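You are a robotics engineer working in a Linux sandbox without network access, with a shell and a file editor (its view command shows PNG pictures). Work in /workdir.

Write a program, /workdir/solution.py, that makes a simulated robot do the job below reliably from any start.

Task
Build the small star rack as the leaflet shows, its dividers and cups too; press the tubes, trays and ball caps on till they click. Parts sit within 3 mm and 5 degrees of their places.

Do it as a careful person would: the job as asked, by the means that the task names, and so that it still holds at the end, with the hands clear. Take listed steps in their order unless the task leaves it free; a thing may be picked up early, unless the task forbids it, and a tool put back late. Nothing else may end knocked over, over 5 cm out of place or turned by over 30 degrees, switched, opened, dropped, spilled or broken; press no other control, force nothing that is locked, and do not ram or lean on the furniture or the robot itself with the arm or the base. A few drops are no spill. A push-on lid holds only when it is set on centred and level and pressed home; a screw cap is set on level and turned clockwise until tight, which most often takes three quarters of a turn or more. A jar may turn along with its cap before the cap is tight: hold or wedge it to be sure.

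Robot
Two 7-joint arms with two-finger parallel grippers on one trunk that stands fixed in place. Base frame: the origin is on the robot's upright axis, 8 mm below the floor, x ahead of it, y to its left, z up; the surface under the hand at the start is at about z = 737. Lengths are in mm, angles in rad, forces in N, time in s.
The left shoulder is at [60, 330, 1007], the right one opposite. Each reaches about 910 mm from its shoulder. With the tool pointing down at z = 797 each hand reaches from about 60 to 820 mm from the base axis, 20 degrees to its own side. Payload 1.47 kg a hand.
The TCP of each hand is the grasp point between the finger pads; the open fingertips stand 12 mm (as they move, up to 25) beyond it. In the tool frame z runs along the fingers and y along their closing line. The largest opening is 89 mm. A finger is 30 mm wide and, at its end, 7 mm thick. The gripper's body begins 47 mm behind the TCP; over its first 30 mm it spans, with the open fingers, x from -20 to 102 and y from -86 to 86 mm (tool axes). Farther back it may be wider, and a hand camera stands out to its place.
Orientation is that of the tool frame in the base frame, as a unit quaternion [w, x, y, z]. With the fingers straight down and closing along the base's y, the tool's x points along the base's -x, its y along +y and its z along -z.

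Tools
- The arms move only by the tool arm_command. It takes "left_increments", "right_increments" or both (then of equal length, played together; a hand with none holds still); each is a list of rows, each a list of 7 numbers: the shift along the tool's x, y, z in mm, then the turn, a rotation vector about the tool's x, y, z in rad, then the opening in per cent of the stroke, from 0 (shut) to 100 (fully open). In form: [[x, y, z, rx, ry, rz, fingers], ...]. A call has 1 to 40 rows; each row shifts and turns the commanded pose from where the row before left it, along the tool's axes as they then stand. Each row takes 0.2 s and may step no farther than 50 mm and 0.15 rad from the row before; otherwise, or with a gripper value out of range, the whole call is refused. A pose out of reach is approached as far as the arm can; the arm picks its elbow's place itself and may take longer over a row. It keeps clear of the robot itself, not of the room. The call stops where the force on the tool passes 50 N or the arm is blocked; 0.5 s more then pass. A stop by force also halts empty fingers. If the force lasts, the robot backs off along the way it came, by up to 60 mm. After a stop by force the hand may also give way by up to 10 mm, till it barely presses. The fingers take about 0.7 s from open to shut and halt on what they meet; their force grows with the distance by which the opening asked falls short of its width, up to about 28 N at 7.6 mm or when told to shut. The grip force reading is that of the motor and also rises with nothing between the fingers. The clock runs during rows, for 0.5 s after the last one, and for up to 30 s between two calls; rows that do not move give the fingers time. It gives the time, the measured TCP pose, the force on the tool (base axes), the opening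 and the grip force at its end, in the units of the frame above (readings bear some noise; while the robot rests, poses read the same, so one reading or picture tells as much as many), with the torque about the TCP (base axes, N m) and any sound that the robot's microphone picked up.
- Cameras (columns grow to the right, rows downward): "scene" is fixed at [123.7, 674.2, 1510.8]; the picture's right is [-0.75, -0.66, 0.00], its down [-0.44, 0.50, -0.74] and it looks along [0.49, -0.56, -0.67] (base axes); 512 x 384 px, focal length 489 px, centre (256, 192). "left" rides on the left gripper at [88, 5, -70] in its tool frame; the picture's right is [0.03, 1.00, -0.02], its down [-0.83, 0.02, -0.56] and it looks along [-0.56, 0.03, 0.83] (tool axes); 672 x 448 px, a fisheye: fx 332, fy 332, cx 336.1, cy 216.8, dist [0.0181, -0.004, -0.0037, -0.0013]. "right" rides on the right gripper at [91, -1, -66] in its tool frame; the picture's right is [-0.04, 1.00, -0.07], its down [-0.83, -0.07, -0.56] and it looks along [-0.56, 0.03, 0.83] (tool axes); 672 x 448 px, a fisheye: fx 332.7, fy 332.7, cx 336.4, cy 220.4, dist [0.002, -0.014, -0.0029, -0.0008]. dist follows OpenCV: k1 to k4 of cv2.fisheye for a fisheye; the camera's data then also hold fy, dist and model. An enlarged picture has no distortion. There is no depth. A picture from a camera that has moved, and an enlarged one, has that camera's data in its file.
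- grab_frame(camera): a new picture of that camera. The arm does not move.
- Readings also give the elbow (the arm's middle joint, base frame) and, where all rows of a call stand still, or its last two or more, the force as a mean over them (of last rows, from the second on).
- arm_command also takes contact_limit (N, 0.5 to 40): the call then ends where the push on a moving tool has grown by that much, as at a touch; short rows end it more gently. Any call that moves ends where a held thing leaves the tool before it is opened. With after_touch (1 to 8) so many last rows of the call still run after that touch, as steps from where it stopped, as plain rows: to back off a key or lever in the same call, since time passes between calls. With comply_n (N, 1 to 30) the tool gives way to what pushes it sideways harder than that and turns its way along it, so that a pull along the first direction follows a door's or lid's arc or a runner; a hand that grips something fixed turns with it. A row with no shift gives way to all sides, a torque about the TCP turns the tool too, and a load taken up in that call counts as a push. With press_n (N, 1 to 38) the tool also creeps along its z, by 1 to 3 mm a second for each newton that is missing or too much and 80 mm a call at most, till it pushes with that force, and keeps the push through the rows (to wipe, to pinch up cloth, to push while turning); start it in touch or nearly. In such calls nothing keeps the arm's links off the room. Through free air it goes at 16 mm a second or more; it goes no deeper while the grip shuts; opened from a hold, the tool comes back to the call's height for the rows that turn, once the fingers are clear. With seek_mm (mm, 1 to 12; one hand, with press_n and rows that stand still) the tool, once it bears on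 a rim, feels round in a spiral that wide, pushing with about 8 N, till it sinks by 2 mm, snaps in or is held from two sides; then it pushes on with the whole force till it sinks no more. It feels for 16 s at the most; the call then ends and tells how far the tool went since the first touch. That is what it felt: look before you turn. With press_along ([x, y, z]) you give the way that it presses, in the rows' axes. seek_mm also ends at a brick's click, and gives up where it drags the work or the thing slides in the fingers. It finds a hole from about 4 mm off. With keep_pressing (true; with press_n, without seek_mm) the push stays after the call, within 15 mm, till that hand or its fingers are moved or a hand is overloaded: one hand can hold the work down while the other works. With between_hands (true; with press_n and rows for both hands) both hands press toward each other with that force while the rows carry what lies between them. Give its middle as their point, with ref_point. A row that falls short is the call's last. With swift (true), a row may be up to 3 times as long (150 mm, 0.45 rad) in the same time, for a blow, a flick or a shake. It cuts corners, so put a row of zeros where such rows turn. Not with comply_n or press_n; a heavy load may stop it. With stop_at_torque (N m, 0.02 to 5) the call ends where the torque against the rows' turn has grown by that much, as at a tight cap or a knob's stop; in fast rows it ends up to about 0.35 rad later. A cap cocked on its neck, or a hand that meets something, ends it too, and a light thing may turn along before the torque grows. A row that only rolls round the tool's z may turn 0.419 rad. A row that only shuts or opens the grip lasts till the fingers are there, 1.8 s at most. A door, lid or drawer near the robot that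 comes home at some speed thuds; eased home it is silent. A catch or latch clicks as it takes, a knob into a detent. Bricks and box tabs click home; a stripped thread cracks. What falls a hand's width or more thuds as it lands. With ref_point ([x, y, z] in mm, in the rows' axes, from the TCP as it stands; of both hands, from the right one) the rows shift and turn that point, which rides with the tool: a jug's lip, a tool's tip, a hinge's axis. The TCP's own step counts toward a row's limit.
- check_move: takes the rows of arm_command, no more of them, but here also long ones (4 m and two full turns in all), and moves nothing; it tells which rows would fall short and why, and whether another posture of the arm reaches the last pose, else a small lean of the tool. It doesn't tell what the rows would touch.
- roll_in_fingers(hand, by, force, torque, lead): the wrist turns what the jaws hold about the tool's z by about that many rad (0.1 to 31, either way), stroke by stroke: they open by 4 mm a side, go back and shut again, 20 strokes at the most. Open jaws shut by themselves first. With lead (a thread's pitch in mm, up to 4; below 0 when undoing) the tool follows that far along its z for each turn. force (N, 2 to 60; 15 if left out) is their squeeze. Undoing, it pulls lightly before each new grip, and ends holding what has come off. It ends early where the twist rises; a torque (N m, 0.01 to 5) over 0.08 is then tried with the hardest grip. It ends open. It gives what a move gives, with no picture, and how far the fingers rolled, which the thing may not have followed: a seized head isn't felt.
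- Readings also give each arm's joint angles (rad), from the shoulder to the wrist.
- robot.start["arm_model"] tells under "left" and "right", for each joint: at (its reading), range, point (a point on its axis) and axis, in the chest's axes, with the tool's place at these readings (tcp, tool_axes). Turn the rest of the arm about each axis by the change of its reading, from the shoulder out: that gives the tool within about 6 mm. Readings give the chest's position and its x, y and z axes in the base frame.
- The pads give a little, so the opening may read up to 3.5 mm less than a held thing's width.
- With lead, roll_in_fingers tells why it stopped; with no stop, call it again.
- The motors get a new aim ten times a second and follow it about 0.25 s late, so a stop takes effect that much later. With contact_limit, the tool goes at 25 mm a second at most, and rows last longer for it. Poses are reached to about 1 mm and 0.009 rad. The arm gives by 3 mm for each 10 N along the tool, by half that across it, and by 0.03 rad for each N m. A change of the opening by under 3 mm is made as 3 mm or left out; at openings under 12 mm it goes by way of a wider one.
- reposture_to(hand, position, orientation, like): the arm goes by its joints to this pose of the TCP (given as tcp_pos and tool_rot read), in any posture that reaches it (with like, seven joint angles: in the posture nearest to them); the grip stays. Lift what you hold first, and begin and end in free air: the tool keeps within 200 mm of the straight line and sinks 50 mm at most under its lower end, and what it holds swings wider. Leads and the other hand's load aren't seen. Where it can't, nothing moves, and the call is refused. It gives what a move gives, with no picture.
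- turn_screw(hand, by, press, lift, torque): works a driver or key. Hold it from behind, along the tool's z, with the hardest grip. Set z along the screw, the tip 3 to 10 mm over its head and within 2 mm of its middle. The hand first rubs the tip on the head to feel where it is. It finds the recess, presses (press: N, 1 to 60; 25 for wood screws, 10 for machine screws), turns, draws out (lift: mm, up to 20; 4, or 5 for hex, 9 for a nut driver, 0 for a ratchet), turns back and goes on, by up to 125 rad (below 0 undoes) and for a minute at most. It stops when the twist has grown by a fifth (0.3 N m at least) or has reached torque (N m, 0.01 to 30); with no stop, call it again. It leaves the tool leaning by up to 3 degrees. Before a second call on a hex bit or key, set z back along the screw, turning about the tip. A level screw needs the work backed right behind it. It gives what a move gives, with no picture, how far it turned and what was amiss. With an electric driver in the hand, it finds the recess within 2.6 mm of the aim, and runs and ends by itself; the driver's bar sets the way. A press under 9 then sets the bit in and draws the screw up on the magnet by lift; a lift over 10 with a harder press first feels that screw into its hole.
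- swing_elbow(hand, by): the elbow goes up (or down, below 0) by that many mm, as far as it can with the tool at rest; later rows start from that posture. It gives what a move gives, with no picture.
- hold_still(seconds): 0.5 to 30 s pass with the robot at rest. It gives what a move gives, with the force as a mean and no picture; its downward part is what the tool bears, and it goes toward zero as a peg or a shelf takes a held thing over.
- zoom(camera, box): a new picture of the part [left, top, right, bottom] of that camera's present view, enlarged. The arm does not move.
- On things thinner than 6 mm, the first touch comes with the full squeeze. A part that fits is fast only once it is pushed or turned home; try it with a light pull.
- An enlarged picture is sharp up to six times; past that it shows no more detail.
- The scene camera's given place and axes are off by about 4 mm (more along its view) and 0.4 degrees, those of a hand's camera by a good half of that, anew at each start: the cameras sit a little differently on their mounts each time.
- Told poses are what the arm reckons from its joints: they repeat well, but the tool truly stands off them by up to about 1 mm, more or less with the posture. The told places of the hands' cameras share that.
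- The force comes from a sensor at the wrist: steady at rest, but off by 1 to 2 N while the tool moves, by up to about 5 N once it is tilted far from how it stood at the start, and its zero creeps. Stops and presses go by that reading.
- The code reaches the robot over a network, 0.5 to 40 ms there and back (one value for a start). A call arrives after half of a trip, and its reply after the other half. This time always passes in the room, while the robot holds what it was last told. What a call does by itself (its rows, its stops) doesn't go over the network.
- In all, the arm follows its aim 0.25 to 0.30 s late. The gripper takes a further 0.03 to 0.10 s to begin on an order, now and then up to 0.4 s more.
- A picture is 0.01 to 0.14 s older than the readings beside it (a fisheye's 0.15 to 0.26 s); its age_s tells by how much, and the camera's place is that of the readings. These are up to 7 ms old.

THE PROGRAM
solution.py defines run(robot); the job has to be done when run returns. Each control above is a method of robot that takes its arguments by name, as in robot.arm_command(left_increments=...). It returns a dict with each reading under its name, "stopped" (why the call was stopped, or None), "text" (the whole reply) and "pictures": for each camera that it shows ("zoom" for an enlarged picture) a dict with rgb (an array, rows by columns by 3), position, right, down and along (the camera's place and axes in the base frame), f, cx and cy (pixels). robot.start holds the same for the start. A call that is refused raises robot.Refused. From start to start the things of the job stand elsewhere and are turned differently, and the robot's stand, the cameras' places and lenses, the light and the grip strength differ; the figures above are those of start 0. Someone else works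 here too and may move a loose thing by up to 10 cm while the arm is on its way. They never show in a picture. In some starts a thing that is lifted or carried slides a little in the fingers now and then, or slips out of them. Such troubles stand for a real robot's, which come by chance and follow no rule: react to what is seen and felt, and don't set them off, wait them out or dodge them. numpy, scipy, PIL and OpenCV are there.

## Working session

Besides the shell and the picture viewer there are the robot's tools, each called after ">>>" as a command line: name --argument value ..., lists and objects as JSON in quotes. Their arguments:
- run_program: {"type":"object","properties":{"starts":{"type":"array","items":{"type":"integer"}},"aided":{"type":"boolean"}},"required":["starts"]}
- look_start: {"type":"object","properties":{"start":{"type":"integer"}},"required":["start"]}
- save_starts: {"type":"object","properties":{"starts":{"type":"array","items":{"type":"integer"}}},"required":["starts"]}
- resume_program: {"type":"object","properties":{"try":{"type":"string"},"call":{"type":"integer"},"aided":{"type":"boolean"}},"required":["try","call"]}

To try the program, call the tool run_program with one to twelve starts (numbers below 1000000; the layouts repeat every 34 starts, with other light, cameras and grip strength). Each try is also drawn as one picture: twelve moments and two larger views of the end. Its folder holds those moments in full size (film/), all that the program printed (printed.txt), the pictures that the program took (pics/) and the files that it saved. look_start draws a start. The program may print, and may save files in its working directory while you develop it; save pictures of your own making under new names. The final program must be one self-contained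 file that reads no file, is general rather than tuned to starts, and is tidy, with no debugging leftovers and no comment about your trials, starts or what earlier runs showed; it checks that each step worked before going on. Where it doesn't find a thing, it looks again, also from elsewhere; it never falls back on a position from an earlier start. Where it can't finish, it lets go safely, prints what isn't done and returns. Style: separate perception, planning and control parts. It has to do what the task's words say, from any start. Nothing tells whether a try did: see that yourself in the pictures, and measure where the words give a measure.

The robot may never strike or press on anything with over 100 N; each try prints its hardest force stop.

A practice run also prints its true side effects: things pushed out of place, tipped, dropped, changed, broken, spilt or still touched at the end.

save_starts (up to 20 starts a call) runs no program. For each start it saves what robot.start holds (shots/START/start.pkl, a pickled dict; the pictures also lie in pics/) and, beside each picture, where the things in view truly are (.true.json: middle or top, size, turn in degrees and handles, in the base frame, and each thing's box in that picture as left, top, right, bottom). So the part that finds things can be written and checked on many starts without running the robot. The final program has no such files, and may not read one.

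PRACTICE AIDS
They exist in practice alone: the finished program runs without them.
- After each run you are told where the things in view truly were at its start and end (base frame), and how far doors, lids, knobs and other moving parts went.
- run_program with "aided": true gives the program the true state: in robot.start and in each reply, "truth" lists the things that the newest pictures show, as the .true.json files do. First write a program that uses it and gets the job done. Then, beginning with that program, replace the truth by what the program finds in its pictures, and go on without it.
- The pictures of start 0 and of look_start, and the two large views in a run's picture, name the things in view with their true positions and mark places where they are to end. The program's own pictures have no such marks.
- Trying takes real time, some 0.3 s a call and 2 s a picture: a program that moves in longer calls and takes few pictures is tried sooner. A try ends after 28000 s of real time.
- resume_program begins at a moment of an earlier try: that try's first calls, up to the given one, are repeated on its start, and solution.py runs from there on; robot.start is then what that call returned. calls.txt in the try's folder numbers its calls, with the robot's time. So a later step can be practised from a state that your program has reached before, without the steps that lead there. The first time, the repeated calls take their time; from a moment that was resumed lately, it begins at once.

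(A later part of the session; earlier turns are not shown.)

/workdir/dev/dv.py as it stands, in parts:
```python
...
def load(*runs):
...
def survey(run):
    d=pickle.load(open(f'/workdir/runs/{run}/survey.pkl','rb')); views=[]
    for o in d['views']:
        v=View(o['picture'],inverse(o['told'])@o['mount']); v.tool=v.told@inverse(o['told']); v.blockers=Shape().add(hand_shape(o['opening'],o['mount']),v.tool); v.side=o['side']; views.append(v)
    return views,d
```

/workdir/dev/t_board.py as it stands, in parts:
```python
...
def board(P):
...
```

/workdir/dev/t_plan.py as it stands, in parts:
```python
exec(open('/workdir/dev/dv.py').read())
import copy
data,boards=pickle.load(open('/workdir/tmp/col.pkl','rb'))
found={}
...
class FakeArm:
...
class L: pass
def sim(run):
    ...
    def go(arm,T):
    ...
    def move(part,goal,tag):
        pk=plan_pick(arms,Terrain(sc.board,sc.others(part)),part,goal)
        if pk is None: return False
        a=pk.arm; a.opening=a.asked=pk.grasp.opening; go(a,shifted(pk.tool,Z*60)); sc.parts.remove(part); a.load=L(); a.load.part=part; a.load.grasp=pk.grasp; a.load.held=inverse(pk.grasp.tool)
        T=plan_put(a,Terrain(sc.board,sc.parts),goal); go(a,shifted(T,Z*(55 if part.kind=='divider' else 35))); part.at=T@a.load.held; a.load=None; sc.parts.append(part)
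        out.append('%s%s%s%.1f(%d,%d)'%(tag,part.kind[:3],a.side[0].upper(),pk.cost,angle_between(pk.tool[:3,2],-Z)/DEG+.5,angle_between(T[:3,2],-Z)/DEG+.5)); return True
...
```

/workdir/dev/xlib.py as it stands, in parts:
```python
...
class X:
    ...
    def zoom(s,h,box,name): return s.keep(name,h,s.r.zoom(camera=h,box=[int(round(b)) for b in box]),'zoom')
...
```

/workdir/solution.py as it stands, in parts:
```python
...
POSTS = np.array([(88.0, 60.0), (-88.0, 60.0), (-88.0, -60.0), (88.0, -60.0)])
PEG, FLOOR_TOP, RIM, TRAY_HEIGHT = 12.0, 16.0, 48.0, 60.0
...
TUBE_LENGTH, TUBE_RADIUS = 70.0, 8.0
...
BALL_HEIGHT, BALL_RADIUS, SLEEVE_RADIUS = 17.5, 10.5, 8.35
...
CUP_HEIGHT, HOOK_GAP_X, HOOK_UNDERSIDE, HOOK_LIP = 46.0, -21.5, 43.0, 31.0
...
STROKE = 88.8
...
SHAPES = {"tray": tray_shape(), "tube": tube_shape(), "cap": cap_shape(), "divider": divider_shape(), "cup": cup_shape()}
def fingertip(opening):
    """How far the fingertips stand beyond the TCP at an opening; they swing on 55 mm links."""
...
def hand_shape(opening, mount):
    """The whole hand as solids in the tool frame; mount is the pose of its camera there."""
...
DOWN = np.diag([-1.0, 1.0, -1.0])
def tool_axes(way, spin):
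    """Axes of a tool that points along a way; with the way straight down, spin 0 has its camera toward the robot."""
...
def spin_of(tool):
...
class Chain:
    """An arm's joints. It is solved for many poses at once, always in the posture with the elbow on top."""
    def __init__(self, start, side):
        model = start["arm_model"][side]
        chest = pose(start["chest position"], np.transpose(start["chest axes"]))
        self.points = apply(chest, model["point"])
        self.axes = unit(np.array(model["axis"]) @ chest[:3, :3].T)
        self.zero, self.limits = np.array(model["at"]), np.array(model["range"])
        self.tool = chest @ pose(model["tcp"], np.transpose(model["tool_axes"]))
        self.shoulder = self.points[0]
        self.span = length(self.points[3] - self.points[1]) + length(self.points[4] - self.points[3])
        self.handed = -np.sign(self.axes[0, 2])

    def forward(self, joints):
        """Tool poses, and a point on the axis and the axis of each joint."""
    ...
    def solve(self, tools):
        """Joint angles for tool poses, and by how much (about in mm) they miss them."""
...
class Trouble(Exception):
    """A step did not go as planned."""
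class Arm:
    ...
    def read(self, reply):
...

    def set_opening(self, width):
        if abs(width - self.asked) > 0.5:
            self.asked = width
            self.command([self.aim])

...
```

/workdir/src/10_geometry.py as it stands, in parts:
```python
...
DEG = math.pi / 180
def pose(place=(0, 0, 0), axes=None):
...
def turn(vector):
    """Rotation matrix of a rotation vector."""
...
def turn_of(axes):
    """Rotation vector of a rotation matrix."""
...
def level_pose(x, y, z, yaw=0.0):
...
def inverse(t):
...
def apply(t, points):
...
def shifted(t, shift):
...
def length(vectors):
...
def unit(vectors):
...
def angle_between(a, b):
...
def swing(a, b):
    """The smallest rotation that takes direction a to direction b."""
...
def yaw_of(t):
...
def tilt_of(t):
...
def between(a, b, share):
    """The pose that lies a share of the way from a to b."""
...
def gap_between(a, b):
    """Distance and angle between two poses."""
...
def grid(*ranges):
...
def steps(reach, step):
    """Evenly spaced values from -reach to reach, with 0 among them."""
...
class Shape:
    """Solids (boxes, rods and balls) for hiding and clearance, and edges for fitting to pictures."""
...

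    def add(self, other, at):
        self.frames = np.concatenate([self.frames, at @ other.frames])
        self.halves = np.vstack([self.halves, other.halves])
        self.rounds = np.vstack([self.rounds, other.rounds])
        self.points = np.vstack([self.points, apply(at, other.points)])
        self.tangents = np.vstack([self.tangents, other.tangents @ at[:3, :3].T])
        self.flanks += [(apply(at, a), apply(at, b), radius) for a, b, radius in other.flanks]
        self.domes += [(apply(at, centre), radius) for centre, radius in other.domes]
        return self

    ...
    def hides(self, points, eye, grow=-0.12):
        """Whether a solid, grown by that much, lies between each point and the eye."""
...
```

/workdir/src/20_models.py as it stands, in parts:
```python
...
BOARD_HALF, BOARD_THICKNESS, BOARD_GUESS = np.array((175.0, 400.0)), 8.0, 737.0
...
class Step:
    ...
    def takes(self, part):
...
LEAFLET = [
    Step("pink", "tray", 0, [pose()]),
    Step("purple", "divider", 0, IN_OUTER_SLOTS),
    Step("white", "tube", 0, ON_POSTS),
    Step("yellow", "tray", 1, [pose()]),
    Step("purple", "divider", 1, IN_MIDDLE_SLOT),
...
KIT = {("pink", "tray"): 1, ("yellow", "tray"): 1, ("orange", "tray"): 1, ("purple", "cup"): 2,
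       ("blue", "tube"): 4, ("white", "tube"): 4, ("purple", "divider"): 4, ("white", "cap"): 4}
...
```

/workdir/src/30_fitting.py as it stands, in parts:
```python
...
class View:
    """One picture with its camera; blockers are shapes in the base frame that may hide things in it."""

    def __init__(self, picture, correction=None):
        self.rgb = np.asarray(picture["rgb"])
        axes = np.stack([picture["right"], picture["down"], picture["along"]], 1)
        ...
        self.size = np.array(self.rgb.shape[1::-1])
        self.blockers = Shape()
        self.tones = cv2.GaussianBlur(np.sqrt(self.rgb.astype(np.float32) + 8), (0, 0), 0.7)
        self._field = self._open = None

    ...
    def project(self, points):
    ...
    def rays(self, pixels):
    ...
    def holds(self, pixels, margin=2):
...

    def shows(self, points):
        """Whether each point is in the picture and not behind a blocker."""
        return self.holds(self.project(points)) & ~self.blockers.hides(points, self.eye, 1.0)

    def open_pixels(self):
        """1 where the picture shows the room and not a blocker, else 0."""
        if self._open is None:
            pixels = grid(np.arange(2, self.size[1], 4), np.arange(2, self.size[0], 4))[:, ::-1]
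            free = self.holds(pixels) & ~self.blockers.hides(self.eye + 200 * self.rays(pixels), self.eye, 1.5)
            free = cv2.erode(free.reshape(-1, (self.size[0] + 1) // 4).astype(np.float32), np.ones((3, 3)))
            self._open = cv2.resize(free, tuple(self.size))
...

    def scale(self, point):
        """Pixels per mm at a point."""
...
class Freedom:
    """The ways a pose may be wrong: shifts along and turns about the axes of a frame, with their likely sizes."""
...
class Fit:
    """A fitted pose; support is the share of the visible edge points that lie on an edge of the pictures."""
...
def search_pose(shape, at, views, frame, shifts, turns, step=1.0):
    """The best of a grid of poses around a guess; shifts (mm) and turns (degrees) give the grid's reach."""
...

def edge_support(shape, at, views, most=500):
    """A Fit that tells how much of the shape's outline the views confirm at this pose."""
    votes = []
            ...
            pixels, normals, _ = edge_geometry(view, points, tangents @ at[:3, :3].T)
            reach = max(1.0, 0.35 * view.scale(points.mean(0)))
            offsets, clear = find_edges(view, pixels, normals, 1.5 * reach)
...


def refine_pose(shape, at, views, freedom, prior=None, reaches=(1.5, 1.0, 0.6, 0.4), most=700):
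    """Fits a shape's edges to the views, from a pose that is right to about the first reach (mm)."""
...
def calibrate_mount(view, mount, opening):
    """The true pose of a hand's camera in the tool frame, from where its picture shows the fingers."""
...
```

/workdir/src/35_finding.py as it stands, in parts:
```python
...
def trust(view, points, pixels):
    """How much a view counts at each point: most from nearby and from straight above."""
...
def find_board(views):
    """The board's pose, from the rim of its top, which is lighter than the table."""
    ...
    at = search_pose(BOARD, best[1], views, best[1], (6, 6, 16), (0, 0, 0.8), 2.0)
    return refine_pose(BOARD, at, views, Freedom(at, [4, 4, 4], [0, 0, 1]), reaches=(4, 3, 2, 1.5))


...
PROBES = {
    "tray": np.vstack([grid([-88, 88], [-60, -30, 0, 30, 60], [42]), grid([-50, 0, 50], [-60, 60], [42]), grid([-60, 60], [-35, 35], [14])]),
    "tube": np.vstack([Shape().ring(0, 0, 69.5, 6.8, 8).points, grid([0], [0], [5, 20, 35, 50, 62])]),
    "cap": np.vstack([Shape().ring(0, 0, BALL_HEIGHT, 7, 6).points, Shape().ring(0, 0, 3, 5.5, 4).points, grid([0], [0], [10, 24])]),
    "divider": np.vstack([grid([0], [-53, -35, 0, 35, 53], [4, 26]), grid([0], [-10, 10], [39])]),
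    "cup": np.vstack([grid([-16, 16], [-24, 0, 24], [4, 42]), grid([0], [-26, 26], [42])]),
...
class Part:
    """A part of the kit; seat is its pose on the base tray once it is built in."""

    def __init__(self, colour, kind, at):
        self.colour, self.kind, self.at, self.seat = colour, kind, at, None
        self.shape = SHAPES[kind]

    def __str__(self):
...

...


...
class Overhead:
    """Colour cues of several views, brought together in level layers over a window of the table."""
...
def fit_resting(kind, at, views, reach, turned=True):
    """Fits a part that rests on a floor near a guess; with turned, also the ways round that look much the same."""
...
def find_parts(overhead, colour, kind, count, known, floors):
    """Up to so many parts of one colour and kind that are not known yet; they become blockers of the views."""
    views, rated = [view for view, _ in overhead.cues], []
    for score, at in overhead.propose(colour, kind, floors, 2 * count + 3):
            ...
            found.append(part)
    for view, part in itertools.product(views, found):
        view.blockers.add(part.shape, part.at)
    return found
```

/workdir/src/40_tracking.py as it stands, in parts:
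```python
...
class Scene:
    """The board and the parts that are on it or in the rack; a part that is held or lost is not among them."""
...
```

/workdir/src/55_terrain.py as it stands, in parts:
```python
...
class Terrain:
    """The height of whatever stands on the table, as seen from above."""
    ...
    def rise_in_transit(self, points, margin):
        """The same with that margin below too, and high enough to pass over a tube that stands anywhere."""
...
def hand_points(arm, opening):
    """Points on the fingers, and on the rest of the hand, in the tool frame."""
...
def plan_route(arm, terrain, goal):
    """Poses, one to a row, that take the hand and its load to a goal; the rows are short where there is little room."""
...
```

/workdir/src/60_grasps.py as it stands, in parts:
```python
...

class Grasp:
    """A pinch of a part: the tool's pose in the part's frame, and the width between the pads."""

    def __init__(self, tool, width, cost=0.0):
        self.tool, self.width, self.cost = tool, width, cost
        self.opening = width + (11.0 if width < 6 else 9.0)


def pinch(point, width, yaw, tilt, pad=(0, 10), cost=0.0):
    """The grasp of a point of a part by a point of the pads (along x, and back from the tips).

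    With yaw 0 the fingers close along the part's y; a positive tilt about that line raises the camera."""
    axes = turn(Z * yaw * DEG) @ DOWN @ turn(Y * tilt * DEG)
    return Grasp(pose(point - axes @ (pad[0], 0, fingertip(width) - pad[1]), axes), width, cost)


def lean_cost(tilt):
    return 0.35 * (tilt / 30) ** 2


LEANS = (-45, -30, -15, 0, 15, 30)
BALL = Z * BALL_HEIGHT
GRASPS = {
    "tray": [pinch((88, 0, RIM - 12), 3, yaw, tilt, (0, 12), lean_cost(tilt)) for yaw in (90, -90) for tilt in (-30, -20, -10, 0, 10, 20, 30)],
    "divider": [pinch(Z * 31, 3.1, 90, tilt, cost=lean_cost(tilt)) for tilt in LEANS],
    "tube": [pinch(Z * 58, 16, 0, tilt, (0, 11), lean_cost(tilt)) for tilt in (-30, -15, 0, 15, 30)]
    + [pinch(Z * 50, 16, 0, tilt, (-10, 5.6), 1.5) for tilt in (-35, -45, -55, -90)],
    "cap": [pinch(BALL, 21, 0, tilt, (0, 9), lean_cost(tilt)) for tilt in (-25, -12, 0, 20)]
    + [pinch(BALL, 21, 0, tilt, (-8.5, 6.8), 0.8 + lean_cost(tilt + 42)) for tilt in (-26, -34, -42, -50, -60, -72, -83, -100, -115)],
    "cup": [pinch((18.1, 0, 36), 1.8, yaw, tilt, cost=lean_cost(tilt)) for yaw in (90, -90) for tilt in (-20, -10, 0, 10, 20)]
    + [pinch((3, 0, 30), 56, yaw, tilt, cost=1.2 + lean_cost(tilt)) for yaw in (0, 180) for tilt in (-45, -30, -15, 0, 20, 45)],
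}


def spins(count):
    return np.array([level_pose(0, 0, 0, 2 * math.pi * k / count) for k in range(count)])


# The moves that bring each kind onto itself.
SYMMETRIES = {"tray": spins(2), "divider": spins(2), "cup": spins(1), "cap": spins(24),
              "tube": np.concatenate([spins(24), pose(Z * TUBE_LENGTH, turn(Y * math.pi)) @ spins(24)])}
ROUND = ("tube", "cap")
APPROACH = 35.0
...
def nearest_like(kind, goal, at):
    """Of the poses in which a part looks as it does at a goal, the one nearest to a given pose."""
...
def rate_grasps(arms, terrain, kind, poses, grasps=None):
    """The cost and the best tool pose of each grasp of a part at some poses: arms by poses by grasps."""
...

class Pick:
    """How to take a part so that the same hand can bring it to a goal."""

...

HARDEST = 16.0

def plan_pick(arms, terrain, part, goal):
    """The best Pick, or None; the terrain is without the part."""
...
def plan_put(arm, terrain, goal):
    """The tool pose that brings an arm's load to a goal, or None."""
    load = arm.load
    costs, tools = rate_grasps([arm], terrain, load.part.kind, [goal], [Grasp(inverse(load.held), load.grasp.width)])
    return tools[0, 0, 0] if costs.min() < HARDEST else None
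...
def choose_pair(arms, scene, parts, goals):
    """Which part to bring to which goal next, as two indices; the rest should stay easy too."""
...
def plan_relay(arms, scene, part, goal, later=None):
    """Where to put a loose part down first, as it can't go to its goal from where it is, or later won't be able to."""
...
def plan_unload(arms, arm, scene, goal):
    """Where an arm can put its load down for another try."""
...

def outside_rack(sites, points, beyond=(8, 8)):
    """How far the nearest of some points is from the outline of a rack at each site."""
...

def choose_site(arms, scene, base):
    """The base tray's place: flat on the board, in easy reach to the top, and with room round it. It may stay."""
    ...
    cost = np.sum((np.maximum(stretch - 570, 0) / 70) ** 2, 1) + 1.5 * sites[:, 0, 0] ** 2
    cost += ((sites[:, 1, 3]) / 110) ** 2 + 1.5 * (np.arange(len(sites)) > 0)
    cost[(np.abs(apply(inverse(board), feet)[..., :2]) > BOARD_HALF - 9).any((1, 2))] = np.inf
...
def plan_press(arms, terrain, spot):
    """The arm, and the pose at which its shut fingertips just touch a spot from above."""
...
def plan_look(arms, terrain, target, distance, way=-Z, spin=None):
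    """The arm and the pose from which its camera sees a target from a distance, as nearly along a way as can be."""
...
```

```bash
cd /workdir; cat > dev/t_plan2.py <<'E'
src=open('/workdir/dev/t_plan.py').read().split('def sim')[0]; exec(src)
for run in found:
    d=pickle.load(open(f'/workdir/runs/{run}/survey.pkl','rb')); arms=[FakeArm(d,s) for s in ('left','right')]
    sc=Scene(); sc.board=shifted(boards[run],Z*1.5); sc.parts=[Part(*p) for p in found[run]]
    tz=[t['foot_top_z'][0] for t in d['truth'] if 'tube' in t['name']]
    fz=[p.at[2,3] for p in sc.parts if p.kind in('tube','divider','cup')]
    line='%s board %.1f true %.1f parts %.1f tray %s |'%(run[9:],sc.board[2,3],np.median(tz),np.median(fz),np.array([p.at[2,3] for p in sc.parts if p.kind=='tray']))
    for p in sc.parts:
        if p.kind!='cap': continue
        c=rate_grasps(arms,Terrain(sc.board,[]),'cap',[p.at])[0].min((0,1)); b=apply(inverse(sc.board)@p.at,BALL)
        line+=' %s t%d n%d'%(b.round(),tilt_of(p.at)/DEG,np.isfinite(c).sum())
    print(line)
E
OMP_NUM_THREADS=1 python dev/t_plan2.py
```

```text
0 board 745.2 true 745.0 parts 745.2 tray [744.74 741.16 744.72] | [ -97. -305.   10.] t83 n7 [-168.  -58.   11.] t82 n8 [-136.  177.   17.] t0 n5 [-129.  226.   17.] t0 n5
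1 board 730.0 true 730.0 parts 729.9 tray [728.1  728.66 726.88] | [-107.  249.    9.] t82 n4 [ 59. 147.   9.] t82 n7 [-142. -195.   11.] t82 n7 [  18. -217.   11.] t82 n7
2 board 739.4 true 739.0 parts 739.7 tray [739.85 734.74 739.05] | [102. 118.  10.] t82 n2 [-171.  -89.   10.] t82 n8 [-143.  234.   10.] t82 n7 [  11. -384.   10.] t82 n5
4 board 741.0 true 742.0 parts 741.5 tray [736.98 741.44 741.56] | [-122.  280.   10.] t83 n7 [-120. -296.   11.] t83 n0 [-76. 224.  10.] t82 n6 [-197. -137.    3.] t83 n5
6 board 734.2 true 734.0 parts 734.2 tray [732.63 735.6  730.68] | [-166. -209.    9.] t82 n6 [-84. 189.  10.] t82 n7 [ -0. 299.  10.] t82 n0 [-117. -170.   17.] t0 n5
7 board 742.7 true 743.0 parts 742.5 tray [742.96 741.48 744.  ] | [ 59. 343.  10.] t82 n4 [ -90. -383.   11.] t82 n0 [-87. 181.  10.] t82 n7 [-180.  -94.    9.] t0 n2
8 board 736.9 true 738.0 parts 737.1 tray [737.2  736.34 733.26] | [-13. 290.  10.] t82 n6 [-112. -304.   10.] t82 n4 [  11. -199.   10.] t83 n4 [-138.  200.   18.] t0 n6
10 board 741.9 true 743.0 parts 742.2 tray [742.48 741.47 740.67] | [-96. 173.  10.] t82 n7 [-152. -436.    2.] t82 n4 [-131.  265.   17.] t0 n5 [-184.  -47.    3.] t82 n0
13 board 733.1 true 733.0 parts 733.2 tray [731.76 730.91 733.22] | [-143.  194.   10.] t82 n7 [ 26. 215.  10.] t83 n7 [-187. -385.    3.] t82 n0 [ -90. -181.   10.] t83 n7
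16 board 730.1 true 729.0 parts 729.7 tray [728.75 727.01 727.36] | [-113.  229.    9.] t82 n7 [ 98. 165.   9.] t83 n7 [-112. -274.   11.] t82 n7 [-105. -193.   18.] t0 n6
17 board 737.4 true 738.0 parts 737.0 tray [737.23 736.55 736.03] | [-173. -146.   10.] t82 n7 [-163.  157.   10.] t83 n7 [-161. -325.   10.] t82 n7 [-98. 177.   9.] t82 n7
18 board 738.6 true 738.0 parts 738.4 tray [737.94 738.09 737.27] | [ 29. 143.  10.] t83 n6 [-132. -280.    9.] t82 n7 [-118.  265.   10.] t82 n7 [-165.  -58.   10.] t82 n3
19 board 739.8 true 740.0 parts 739.8 tray [742.56 739.44 735.08] | [-14. 235.  10.] t82 n3 [-118.  218.   10.] t82 n7 [ -86. -263.   10.] t82 n4 [ -98. -181.   17.] t0 n5
```

```bash
cd /workdir; ls runs/008_start0 runs/008_start0/pics | head -40; head -c 1500 runs/008_start0/calls.txt; echo; grep -n "stop\|snap\|heard" runs/008_start0/printed.txt | cut -c1-420 | head -12; df -h /workdir | tail -1
```

```text
runs/008_start0:
calls.txt
d0.png
d1.png
d2.png
d3.png
d4.png
film
film.png
pics
printed.txt
solution.py
t00.png
t01.png
t02.png
t03.png
t10.png
t11.png
t12.png
t13.png

runs/008_start0/pics:
000_left.json
000_left.png
000_right.json
000_right.png
000_scene.json
000_scene.png
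032_left.json
032_left.png
036_left.json
036_left.png
039_left.json
039_left.png
044_left.json
044_left.png
047_left.json
047_left.png
048_left.json
048_left.png
1 0.2 s check_move
2 2.4 s arm_command
3 3.6 s arm_command
4 4.3 s arm_command
5 5.1 s arm_command
6 5.9 s arm_command
7 6.6 s arm_command
8 7.4 s arm_command
9 8.2 s arm_command
10 8.9 s arm_command
11 9.7 s arm_command
12 10.7 s arm_command
13 11.6 s arm_command
14 12.6 s arm_command
15 13.6 s arm_command
16 14.5 s arm_command
17 15.5 s arm_command
18 16.4 s arm_command
19 17.4 s arm_command
20 18.6 s arm_command
21 19.7 s arm_command
22 20.9 s arm_command
23 22.1 s arm_command
24 23.2 s arm_command
25 24.4 s arm_command
26 25.6 s arm_command
27 26.7 s arm_command
28 26.8 s grab_frame
29 28.3 s arm_command
30 31.3 s arm_command
31 31.3 s grab_frame
32 34.5 s arm_command
33 34.5 s grab_frame
34 35.7 s arm_command
35 36.8 s arm_command
36 38.2 s arm_command
37 39.1 s arm_command
38 39.2 s grab_frame
39 42.7 s arm_command
40 42.7 s grab_frame
41 42.8 s grab_frame
42 44.2 s arm_command
43 46.4 s arm_command
44 47.4 s arm_command
45 48.3 s arm_command
46 48.3 s grab_frame
47 48.5 s grab_frame
48 49.5 s arm_command
49 50.4 s arm_command
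50 52.6 s arm_command
51 52.6 s zoom
52 53.7 s arm_command
53 54.9 s arm_command
54 55.8 s arm_command
55 56.8 s arm_command
56 59.0 s arm_command
57 59.0 s grab_frame
58 59.0 s zoom
59 59.1 s grab_frame
60 60.4 s arm_command
61 62.2 s arm_command
62 63.4 s arm_command
63 64.5 s arm_command
64 65.7 s arm_command
65 66.8 s arm_command
66 68.0 s arm_command
67 69.2 s arm_command
68 70.3 s arm_command
69 71.5 s arm_command
70 72.7 s arm_command
71 73
3:{'stopped': None, 'text': 'left hand would fall short: row 2 (row 2: the arm is stretched; short by 181.0 mm and 0.0 rad; no clear posture reaches the last pose from here)', 'left hand would fall short': 'row 2 (row 2: the arm is stretched; short by 181.0 mm and 0.0 rad; no clear posture reaches the last pose from here)', 'truth': [{'name': 'pink star tray', 'centre': [632.0, -16.0, 775.0], 'size': [192.0, 136.0, 6
16:lift t 39.1 at [448.   55.1 873.9] err [ -8.8  -0.6 -14.4] [ 0.66  1.5  -0.46] F [0.2 0.4 0.1] op 0.0 22.8 stopped in row 2 (left hand): the held thing left the tool; the commanded pose is now the measured one ['stopped in row 2 (left hand): the held thing left the tool; the commanded pose is now the measured one'] ["left joints allow a turn about the tool's z of", 'stopped in row 2 (left hand)']
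30:lift t 56.8 at [484.7 195.2 900.6] err [ -2.6   0.9 -21.5] [-0.07  0.47  0.  ] F [ 0.4 -0.5  0. ] op 26.0 20.8 stopped in row 3 (left hand): the held thing left the tool; the commanded pose is now the measured one ['stopped in row 3 (left hand): the held thing left the tool; the commanded pose is now the measured one'] ["left joints allow a turn about the tool's z of", 'stopped in row 3 (left hand)']
71:insert t 92.2 at [558.7  61.8 865.5] err [-0.14 -0.31  4.8 ] [-0.01 -0.18  0.11] F [0.5 0.  0.6] op 16.0 28.2 stopped in row 6 (left hand): the force on the tool changed by as much as was asked; the commanded pose now lies on the row's line, as far along as the tool got ["stopped in row 6 (left hand): the force on the tool changed by as much as was asked; the commanded pose now lies on the row's line, as far along
77:press30 t 97.5 at [563.3  60.5 856.9] err [ 0.2 -0.5 -7.1] [-0.23 -0.23 -0.12] F [-3.3  3.8 24.8] op 16.0 28.0 None ['heard: snap'] ['left_mean force', 'right_mean force', "left joints allow a turn about the tool's z of", 'heard']
/dev/vda        252G  2.1G   80G   3% /
```

```bash
cd /workdir; python - <<'E'
p='/workdir/src/60_grasps.py'; s=open(p).read()
a=s.index('class Grasp:'); b=s.index('def spins(')
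s=s[:a]+'''class Grasp:
    """A pinch of a part: the tool's pose in the part's frame, the width between the pads, and where on them it sits."""

    def __init__(self, tool, width, pad, cost=0.0):
        self.tool, self.width, self.pad, self.cost = tool, width, pad, cost
        self.opening = width + (11.0 if width < 6 else 9.0)


def pinch(point, width, yaw, tilt, pad=(0, 10), cost=0.0, twist=0):
    """The grasp of a point of a part by a point of the pads (along x, and back from the tips); angles in degrees.

    With yaw 0 the fingers close along the part's y; a positive tilt about that line raises the camera."""
    axes = turn(Z * yaw * DEG) @ DOWN @ turn(Y * tilt * DEG) @ turn(Z * twist * DEG)
    pad = np.array((pad[0], 0, fingertip(width) - pad[1]))
    return Grasp(pose(point - axes @ pad, axes), width, pad, cost)


def lean_cost(tilt):
    return 0.35 * (tilt / 30) ** 2


# A round part that lies is taken with a corner of the pads, by a tool that leans as far as it will over the seat.
BALL = Z * BALL_HEIGHT
GRASPS = {
    "tray": [pinch((88, 0, RIM - 12), 3, yaw, tilt, (0, 12), lean_cost(tilt)) for yaw in (90, -90) for tilt in range(-30, 31, 10)],
    "divider": [pinch(Z * 31, 3.1, 90, tilt, cost=lean_cost(tilt)) for tilt in range(-45, 31, 15)],
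    "tube": [pinch(Z * 58, 16, 0, tilt, (0, 11), lean_cost(tilt)) for tilt in range(-30, 31, 15)]
    + [pinch(Z * 50, 16, 0, tilt, (-10, 5.6), 1.5) for tilt in (-35, -45, -55)]
    + [pinch(Z * 35, 16, 0, -90, (0, 6.5), 1.5)],
    "cap": [pinch(BALL, 21, 0, tilt, (0, 9), lean_cost(tilt)) for tilt in (-25, -12, 0, 20)]
    + [pinch(BALL, 21, 0, tilt, (-8.5, 6.8), 0.8 + lean_cost(tilt + 42)) for tilt in (-26, -34, -42, -50, -58, -70, -110)]
    + [pinch(BALL, 21, 0, 56, (8.5, 6.8), 2.0)]
    + [pinch(BALL, 21, 0, tilt, (0, depth), cost) for tilt in (-83, 83) for depth, cost in ((8, 1.2), (3.8, 6.0))]
    + [pinch(Z * 14, 28, 0, -90, (x, 7.5), 3.0, twist) for x in (-7, 0, 7) for twist in (90, -90)],
    "cup": [pinch((18.1, 0, 36), 1.8, yaw, tilt, cost=lean_cost(tilt)) for yaw in (90, -90) for tilt in range(-20, 21, 10)]
    + [pinch((3, 0, 30), 56, yaw, tilt, cost=1.2 + lean_cost(tilt)) for yaw in (0, 180) for tilt in (-45, -30, -15, 0, 20, 45)],
}


'''+s[b:]
s=s.replace('[Grasp(inverse(load.held), load.grasp.width)]','[load.as_grasp()]')
s=s.replace('''class Pick:''','''class Load:
    """A part in a hand; held is its pose in the tool frame."""

    def __init__(self, part, grasp, held):
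        self.part, self.grasp, self.held = part, grasp, held

    def as_grasp(self):
        return Grasp(inverse(self.held), self.grasp.width, self.grasp.pad)


class Pick:''')
s=s.replace("cost += ((sites[:, 1, 3]) / 110) ** 2","cost += (sites[:, 1, 3] / 80) ** 2")
s=s.replace('''def outside_rack(''','''def stays_in_reach(arms, scene, part, goal, later):
    """Whether a part can still be taken, for a goal or a stopover, when the terrain has become a later one."""
    costs = rate_grasps(arms, later, part.kind, [part.at, goal])[0]
    return costs.sum(1).min() < HARDEST / 2 or (part.kind in ROUND and costs[:, 0].min() < 2.5)


def outside_rack(''')
s=s.replace("def stays_in_reach(arms, scene, part, goal, later):","def stays_in_reach(arms, part, goal, later):")
open(p,'w').write(s)

p='/workdir/src/30_fitting.py'; s=open(p).read()
s=s.replace('''    """One picture with its camera; blockers are shapes in the base frame that may hide things in it."""''','''    """One picture with its camera. The hand that took it, and other blockers, are shapes in the base frame."""''')
s=s.replace("        self.blockers = Shape()\n","        self.tool, self.hand, self.blockers = None, Shape(), Shape()\n")
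s=s.replace('''    def shows(self, points):
        """Whether each point is in the picture and not behind a blocker."""
        return self.holds(self.project(points)) & ~self.blockers.hides(points, self.eye, 1.0)

''','''    def mask(self, parts):
        """Makes the hand and these parts the blockers."""
        self.blockers = Shape().add_solids(self.hand, pose())
        for part in parts:
            self.blockers.add_solids(part.shape, part.at)
        return self

''')
s=s.replace('''"""1 where the picture shows the room and not a blocker, else 0."""''','''"""1 where the picture shows the room and not the hand, else 0."""''')
s=s.replace("~self.blockers.hides(self.eye + 200 * self.rays(pixels), self.eye, 1.5)","~self.hand.hides(self.eye + 200 * self.rays(pixels), self.eye, 1.5)")
open(p,'w').write(s)

p='/workdir/src/10_geometry.py'; s=open(p).read()
s=s.replace('''    def add(self, other, at):
        self.frames = np.concatenate([self.frames, at @ other.frames])
        self.halves = np.vstack([self.halves, other.halves])
        self.rounds = np.vstack([self.rounds, other.rounds])
''','''    def add_solids(self, other, at):
        self.frames = np.concatenate([self.frames, at @ other.frames])
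        self.halves = np.vstack([self.halves, other.halves])
        self.rounds = np.vstack([self.rounds, other.rounds])
        return self

    def add(self, other, at):
        self.add_solids(other, at)
''')
open(p,'w').write(s)

p='/workdir/src/35_finding.py'; s=open(p).read()
s=s.replace('''    """A part of the kit; seat is its pose on the base tray once it is built in."""

    def __init__(self, colour, kind, at):
        self.colour, self.kind, self.at, self.seat = colour, kind, at, None
        self.shape = SHAPES[kind]
''','''    """A part of the kit. Once it is in the rack, seat is its pose on the base tray; it is home when that is checked."""

    def __init__(self, colour, kind, at):
        self.colour, self.kind, self.at, self.shape = colour, kind, at, SHAPES[kind]
        self.seat, self.home, self.views = None, False, []
''')
s=s.replace('''    """Up to so many parts of one colour and kind that are not known yet; they become blockers of the views."""
    views, rated = [view for view, _ in overhead.cues], []''','''    """Up to so many parts of one colour and kind that are not known yet."""
    views, rated = [view.mask(known) for view, _ in overhead.cues], []''')
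s=s.replace('''    for view, part in itertools.product(views, found):
        view.blockers.add(part.shape, part.at)
''','')
open(p,'w').write(s)

p='/workdir/dev/dv.py'; s=open(p).read()
s=s.replace("v.blockers=Shape().add(hand_shape(o['opening'],o['mount']),v.tool); v.side","v.hand=Shape().add(hand_shape(o['opening'],o['mount']),v.tool); v.mask([]); v.side")
open(p,'w').write(s)
p='/workdir/dev/t_plan.py'; s=open(p).read()
s=s.replace("a.load=L(); a.load.part=part; a.load.grasp=pk.grasp; a.load.held=inverse(pk.grasp.tool)","a.load=Load(part,pk.grasp,inverse(pk.grasp.tool))")
open(p,'w').write(s)
E
rm src/70_arm.py.old
cat > src/40_tracking.py <<'E'
# ======================================================================================
# PERCEPTION: what is known of the table, and keeping it up to date
# ======================================================================================

SURE = 0.42


def sphere_of_directions(count):
    heights, angles = 1 - (2 * np.arange(count) + 1) / count, np.arange(count) * 2.399963
    return np.c_[np.sqrt(1 - heights ** 2)[:, None] * np.c_[np.cos(angles), np.sin(angles)], heights]


def fit_cap(at, views, reach):
    """Fits a cap that may stand, lie or lean; its ball is found first, then the way that its sleeve points."""
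    shape, ball = SHAPES["cap"], Shape().ball((0, 0, 0), BALL_RADIUS)
    near = pose(apply(at, Z * BALL_HEIGHT))
    ups = [up for up in sphere_of_directions(150) if up[2] > -0.55] + [Z, at[:3, 2]]
    guesses = [fit_resting("cap", at, views, reach, False).at]
    for rise in (-7, 0, 7) if len(views) < 2 else (0,):
        start = shifted(near, Z * rise)
        centre = search_pose(ball, start, views, start, (reach + 4, reach + 4, 0 if len(views) < 2 else 9), (0, 0, 0), 0.9)[:3, 3]
        poses = [pose(centre - BALL_HEIGHT * up, swing(Z, up)) for up in ups]
        guesses += sorted(poses, key=lambda guess: -edge_support(shape, guess, views, 150, 0.9).support)[:3]
    fits = []
    for guess in guesses:
        free = Freedom(guess @ pose(Z * BALL_HEIGHT), (1.5, 1.5, 1.5), (8, 8, 0))
        fits.append(refine_pose(shape, guess, views, free, reaches=(1.5, 1.0, 0.6, 0.4), most=300))
    return max(fits, key=lambda fit: fit.support)


def fit_held(load, views):
    """Fits a part between the fingers, where it may have slid or turned; the pose is in the base frame."""
    shape, tool = load.part.shape, views[0].tool
    at, pads = tool @ load.held, tool @ pose(load.grasp.pad)
    round_ = load.part.kind in ("tube", "cap")
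    best = Fit(at)
    for shift, swivel, step in ((3, 4, 0.7), (12, 24, 1.3)):
        guess = search_pose(shape, at, views, pads, (shift, 0, shift), (0, swivel * (2 if load.part.kind == "cap" else 1), 0), step)
        guess = search_pose(shape, guess, views, pads, (0, 0, 0), (8, 0, 8) if load.part.kind == "cap" else (2 * (not round_), 0, 0), 0.7)
        free = Freedom(pads, (shift / 2, 0.3, shift / 2), (5, 6, 5) if load.part.kind == "cap" else (1.5, swivel / 2, 1))
        fit = refine_pose(shape, guess, views, free, at, (1.4, 0.9, 0.6, 0.4))
        if fit.support > best.support + 0.03:
            best = fit
        if best.support > 0.7:
            break
    return best


class Scene:
    """The board and the parts that are on it or in the rack; a part that is held or lost is not among them."""

    def __init__(self):
        self.board, self.parts = level_pose(505, 0, BOARD_GUESS), []

    @property
    def built(self):
        return [part for part in self.parts if part.seat is not None]

    @property
    def loose(self):
        return [part for part in self.parts if part.seat is None]

    @property
    def rack(self):
        return self.built[0].at @ inverse(self.built[0].seat)

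    def others(self, part):
        return [other for other in self.parts if other is not part]

    def move_rack(self, rack):
        for part in self.built:
            part.at = rack @ part.seat

    def missing(self, held=()):
        """How many of each colour and kind are not accounted for."""
        known = [(part.colour, part.kind) for part in self.parts + list(held)]
        return {sort: count - known.count(sort) for sort, count in KIT.items() if known.count(sort) < count}

    def floors(self, overhead):
        """Where a part may rest: the board, the table, and the inside of each tray."""
        floors = overhead.floors()
        for tray in self.parts:
            if tray.kind == "tray":
                local = (overhead.cells - tray.at[:2, 3]) @ tray.at[:2, :2]
                floors.append((tray.at[2, 3] + FLOOR_TOP, (np.abs(local) < POSTS[0] - 5).all(-1)))
        return floors

    def find(self, views, held=(), middle=None, half=(310, 560)):
        """Adds the missing parts that some views show, within a window."""
        overhead = Overhead(views, self.board, self.board[:2, 3] if middle is None else middle[:2], half)
        for (colour, kind), count in self.missing(held).items():
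            floors = overhead.floors() if middle is None or kind == "tray" else self.floors(overhead)
            self.parts += find_parts(overhead, colour, kind, count, self.parts, floors)

    def level_board(self):
        """Takes the board's height from the parts that stand on it, which tell it better than its rim."""
        feet = [part.at[2, 3] for part in self.loose if part.kind != "tray" and tilt_of(part.at) < 0.1]
        feet = [foot for foot in feet if abs(foot - self.board[2, 3]) < 4]
        if len(feet) > 3:
            self.board = shifted(self.board, Z * (np.median(feet) - self.board[2, 3]))

    def least_seen(self, views, hint):
        """The spot on the table near a hint that the views show least."""
        spots = apply(self.board, grid(steps(220, 20), steps(500, 20), [12]))
        seen = sum(trust(view, spots, view.project(spots)) * ~view.mask(self.parts).blockers.hides(spots, view.eye) for view in views)
        merit = np.exp(-length(spots[:, :2] - hint[:2]) / 220) / (0.25 + seen)
        for part in self.parts:
            merit[part.shape.distance(apply(inverse(part.at), spots)) < 8] = 0
        return spots[ndimage.uniform_filter(merit.reshape(23, -1), 5, mode="constant").argmax()]

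    def refit(self, part, views):
        """Fits a loose part again in close views, and tells whether it is still there."""
        for view in part.views + views:
            view.mask(self.others(part))
        fit = fit_cap(part.at, part.views + views, 6) if part.kind == "cap" else fit_resting(part.kind, part.at, views, 6)
        fit = edge_support(part.shape, fit.at, views)
        if fit.support < SURE or fit.count < 30:
            return False
        part.at, part.views = fit.at, views
        return True

    def forget_moved(self, view, target):
        """Drops the loose parts near a target that a view should show, and does not."""
        for part in self.loose:
            if part is not target and length(part.middle - target.middle) < 220:
                view.mask(self.others(part))
                before = edge_support(part.shape, part.at, [view])
                points = apply(part.at, PROBES[part.kind])
                in_sight = view.holds(view.project(points), 20) & ~view.blockers.hides(points, view.eye, 2.0)
                if in_sight.mean() > 0.7 and before.support < 0.33 and view.scale(part.middle) > 1.1:
                    if fit_resting(part.kind, part.at, [view], 5, False).support < 0.33:
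                        self.parts.remove(part)

    def fit_rack(self, views, also=(), without=None):
        """Fits the rack by its top tray and the tubes on it, and tells whether it is still there."""
        built = [part for part in self.built if part is not without]
        level = max(part.seat[2, 3] for part in built if part.kind == "tray")
        shape, top = Shape(), [part for part in built if part.kind in ("tray", "tube") and part.seat[2, 3] > level - 1]
        for part in top:
            shape.add(part.shape, part.seat)
        for view in views:
            view.mask([part for part in self.parts if part not in top] + list(also))
        middle = apply(self.rack, Z * (level + RIM))
        frame = level_pose(*middle, yaw_of(self.rack))
        rack = frame @ pose(-Z * (level + RIM))
        for shift, yaw, step in ((3, 1.5, 0.8), (14, 8, 1.8)):
            guess = search_pose(shape, rack, views, frame, (shift, shift, 0), (0, 0, yaw), step)
            guess = search_pose(shape, guess, views, frame, (2, 2, 3), (0, 0, 0), 0.8)
            fit = refine_pose(shape, guess, views, Freedom(frame, (shift, shift, 1.5), (0.3, 0.3, yaw)), rack)
            if fit.support > SURE + 0.1:
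                break
        if fit.support > SURE:
            self.move_rack(fit.at)
        return fit.support > SURE

    def fit_seated(self, part, views):
        """Fits a part that should be at its seat, apart from the rest of the rack."""
        for view in views:
            view.mask(self.others(part))
        frame = part.at @ pose(Z * {"cup": HOOK_UNDERSIDE, "tray": PEG}.get(part.kind, 0))
        round_ = part.kind in ("tube", "cap")
        guess = search_pose(part.shape, shifted(part.at, Z * 3), views, frame, (0, 0, 6), (3, 3, 0), 0.7)
        free = Freedom(frame, (0.4, 0.4, 4) if round_ else (1, 1, 4), (1.5, 1.5, 0) if round_ else (2, 2, 1))
        return refine_pose(part.shape, guess, views, free, part.at, (1.4, 0.9, 0.6, 0.4))
E
python - <<'E'
p='/workdir/src/30_fitting.py'; s=open(p).read()
s=s.replace('''def edge_support(shape, at, views, most=500):
    """A Fit that tells how much of the shape's outline the views confirm at this pose."""''','''def edge_support(shape, at, views, most=500, tolerance=0.35):
    """A Fit that tells how much of the shape's outline the views confirm at this pose, within a tolerance (mm)."""''')
s=s.replace("reach = max(1.0, 0.35 * view.scale","reach = max(1.0, tolerance * view.scale")
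open(p,'w').write(s)
E
cat > src/70_arm.py <<'E'
# ======================================================================================
# CONTROL: one arm with its hand and camera
# ======================================================================================

class Arm:
    """at is the tool's measured pose, aim the commanded one; an arm is busy while it is out of its rest pose."""

    def __init__(self, robot, side):
        self.robot, self.side = robot, side
        self.chain = Chain(robot.start, side)
        self.load, self.busy, self.clicks = None, True, 0
        self.read(robot.start)
        self.aim, self.asked = self.at, STROKE
        self.rest = pose((330, math.copysign(480, self.chain.shoulder[1]), 1100), tool_axes(-Z, math.pi))
        self.lens = View(robot.start["pictures"][side])
        self.told_mount = inverse(self.at) @ self.lens.told
        self.mount = calibrate_mount(self.lens, self.told_mount, self.opening)

    def read(self, reply):
        w, x, y, z = reply[self.side + "_tool_rot"]
        self.at = pose(reply[self.side + "_tcp_pos"], Rotation.from_quat([x, y, z, w]).as_matrix())
        self.opening = reply[self.side + "_opening"]
        self.force = np.array(reply[self.side + "_wrist_force"])
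        self.joints = np.array(reply[self.side + "_joint angles"])
        self.elbow = np.array(reply[self.side + "_elbow"])
        self.stopped = reply["stopped"]
        heard = str(reply.get("heard", ""))
        self.clicks += heard.count("snap") + heard.count("click")

    def rows(self, poses):
        moves = [inverse(a) @ b for a, b in zip([self.aim] + poses, poses)]
        return [[float(value) for value in (*move[:3, 3], *turn_of(move), 100 * self.asked / STROKE)] for move in moves]

    def command(self, poses, **options):
        """Plays poses, one to a row, and tells whether all of them were played."""
        for first in range(0, len(poses), 40):
            batch = poses[first:first + 40]
            self.read(self.robot.arm_command(**{self.side + "_increments": self.rows(batch)}, **options))
            if self.stopped:
                way = unit(batch[-1][:3, 3] - self.aim[:3, 3])
                on_line = shifted(self.aim, way * (way @ (self.at[:3, 3] - self.aim[:3, 3])))
                self.aim = on_line if "row's line" in self.stopped else self.at
                if self.load and "left the tool" in self.stopped:
                    raise Slipped(self)
                return False
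            self.aim = batch[-1]
        return True

    def line_to(self, goal, step):
        distance, angle = gap_between(self.aim, goal)
        count = max(math.ceil(max(distance, 300 * angle) / step - 1e-3), 1)
        return [between(self.aim, goal, (k + 1) / count) for k in range(count)]

    def follow(self, poses):
        """Plays poses through free air, and makes sure that the hand ends at the last one."""
        goal = poses[-1]
        for _ in range(3):
            if not self.command(poses + [goal]) and "left the tool" not in self.stopped:
                raise Trouble(f"the {self.side} arm was stopped on its way")
            if gap_between(self.at, self.aim)[0] > 1.5:
                self.command([self.aim] * 2)
            distance, angle = gap_between(self.at, goal)
            if distance < 2.5 and angle < 0.025:
                self.aim = between(self.aim, self.at, 0.35)
                return
            self.aim = self.at
            if distance > 40:
                break
            poses = self.line_to(goal, 8)
        raise Trouble(f"the {self.side} arm fell short")

    def move(self, goal, step=10.0):
        self.follow(self.line_to(goal, step))

    def feel(self, goal, force, step=5.0):
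        """Goes straight toward a goal till the push grows by a force; tells how many mm are left."""
        self.command(self.line_to(goal, step) + [goal], contact_limit=force)
        return float(length(goal[:3, 3] - self.at[:3, 3])) if self.stopped else 0.0

    def set_opening(self, width):
        self.asked = width
        self.command([self.aim])

    def raise_elbow(self):
        """Brings the elbow back on top, where the planner takes it to be."""
        sunk = self.chain.forward(self.chain.solve(self.at[None])[0])[1][0, 3, 2] - self.elbow[2]
        if sunk > 35:
            self.read(self.robot.swing_elbow(hand=self.side, by=float(sunk)))

    def look(self, target=None, radius=60.0):
        """A picture of the hand's camera, enlarged around a target if one is given."""
        picture = None
        if target is not None:
            self.lens.camera = self.at @ self.mount
            middle, half = self.lens.project(target), max(radius * self.lens.scale(target), 56)
            box = np.clip([middle - half, middle + half], 0, self.lens.size)
            if (box[1] - box[0]).min() > half:
                picture = self.robot.zoom(camera=self.side, box=[int(value) for value in box.ravel()])["pictures"]["zoom"]
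        if picture is None:
            picture = self.robot.grab_frame(camera=self.side)["pictures"][self.side]
        view = View(picture, inverse(self.told_mount) @ self.mount)
        view.tool = view.told @ inverse(self.told_mount)
        view.hand.add_solids(hand_shape(self.opening, self.mount), view.tool)
        return view.mask([])


class Slipped(Trouble):
    """An arm no longer holds its load."""

    def __init__(self, arm):
        super().__init__(f"the {arm.load.part} is not in the {arm.side} hand")
        self.where = apply(arm.at @ arm.load.held, PROBES[arm.load.part.kind].mean(0))
        arm.load = None
E
cat > src/75_skills.py <<'E'
# ======================================================================================
# CONTROL: looking, taking, putting and pressing
# ======================================================================================

# Half the width (mm) of an enlarged picture of each kind, and how far over its seat each first meets the rack.
CLOSE_UP = {"tray": 125, "divider": 75, "tube": 48, "cap": 32, "cup": 55}
ENTRY = {"tray": PEG, "divider": RIM - FLOOR_TOP, "tube": PEG, "cap": PEG, "cup": 16.0}
PRESS_SPOTS = {"tray": np.c_[POSTS, [TRAY_HEIGHT] * 4][[0, 3, 2, 1]], "tube": [Z * TUBE_LENGTH], "cap": [Z * (BALL_HEIGHT + BALL_RADIUS)]}
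TOUCH, PRESS = 4.0, 38.0


class Hands:
    """Both arms at work on a scene; one works while the other rests."""

    def __init__(self, robot, scene):
        self.scene = scene
        self.arms = [Arm(robot, side) for side in ("left", "right")]
        self.hint = scene.board[:3, 3]

    @property
    def loads(self):
        return [arm.load.part for arm in self.arms if arm.load]

    def terrain(self, without=None):
        return Terrain(self.scene.board, self.scene.others(without))

    def rest(self, arm):
        if arm.busy:
            arm.follow(plan_route(arm, self.terrain(), arm.rest))
            arm.busy = False

    def travel(self, arm, goal, opening=None):
        for other in self.arms:
            if other is not arm:
                self.rest(other)
        arm.busy = True
        if opening is not None and not arm.load:
            arm.asked = opening
        arm.follow(plan_route(arm, self.terrain(), goal))
        arm.raise_elbow()

    def lift_clear(self, arm, least=0.0):
        """Goes straight up till the fingers, and what they hold, are over everything near them."""
        points = hand_points(arm, round(arm.opening))[0]
        if arm.load:
            points = np.vstack([points, apply(arm.load.held, HULLS[arm.load.part.kind])])
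        rise = max(self.terrain().rise_in_transit(apply(arm.aim, points), 6) + 5, least)
        if rise > 1:
            arm.move(shifted(arm.aim, Z * min(rise, 90)), 9)

    def view_of(self, target, distance, way=-Z, spin=None):
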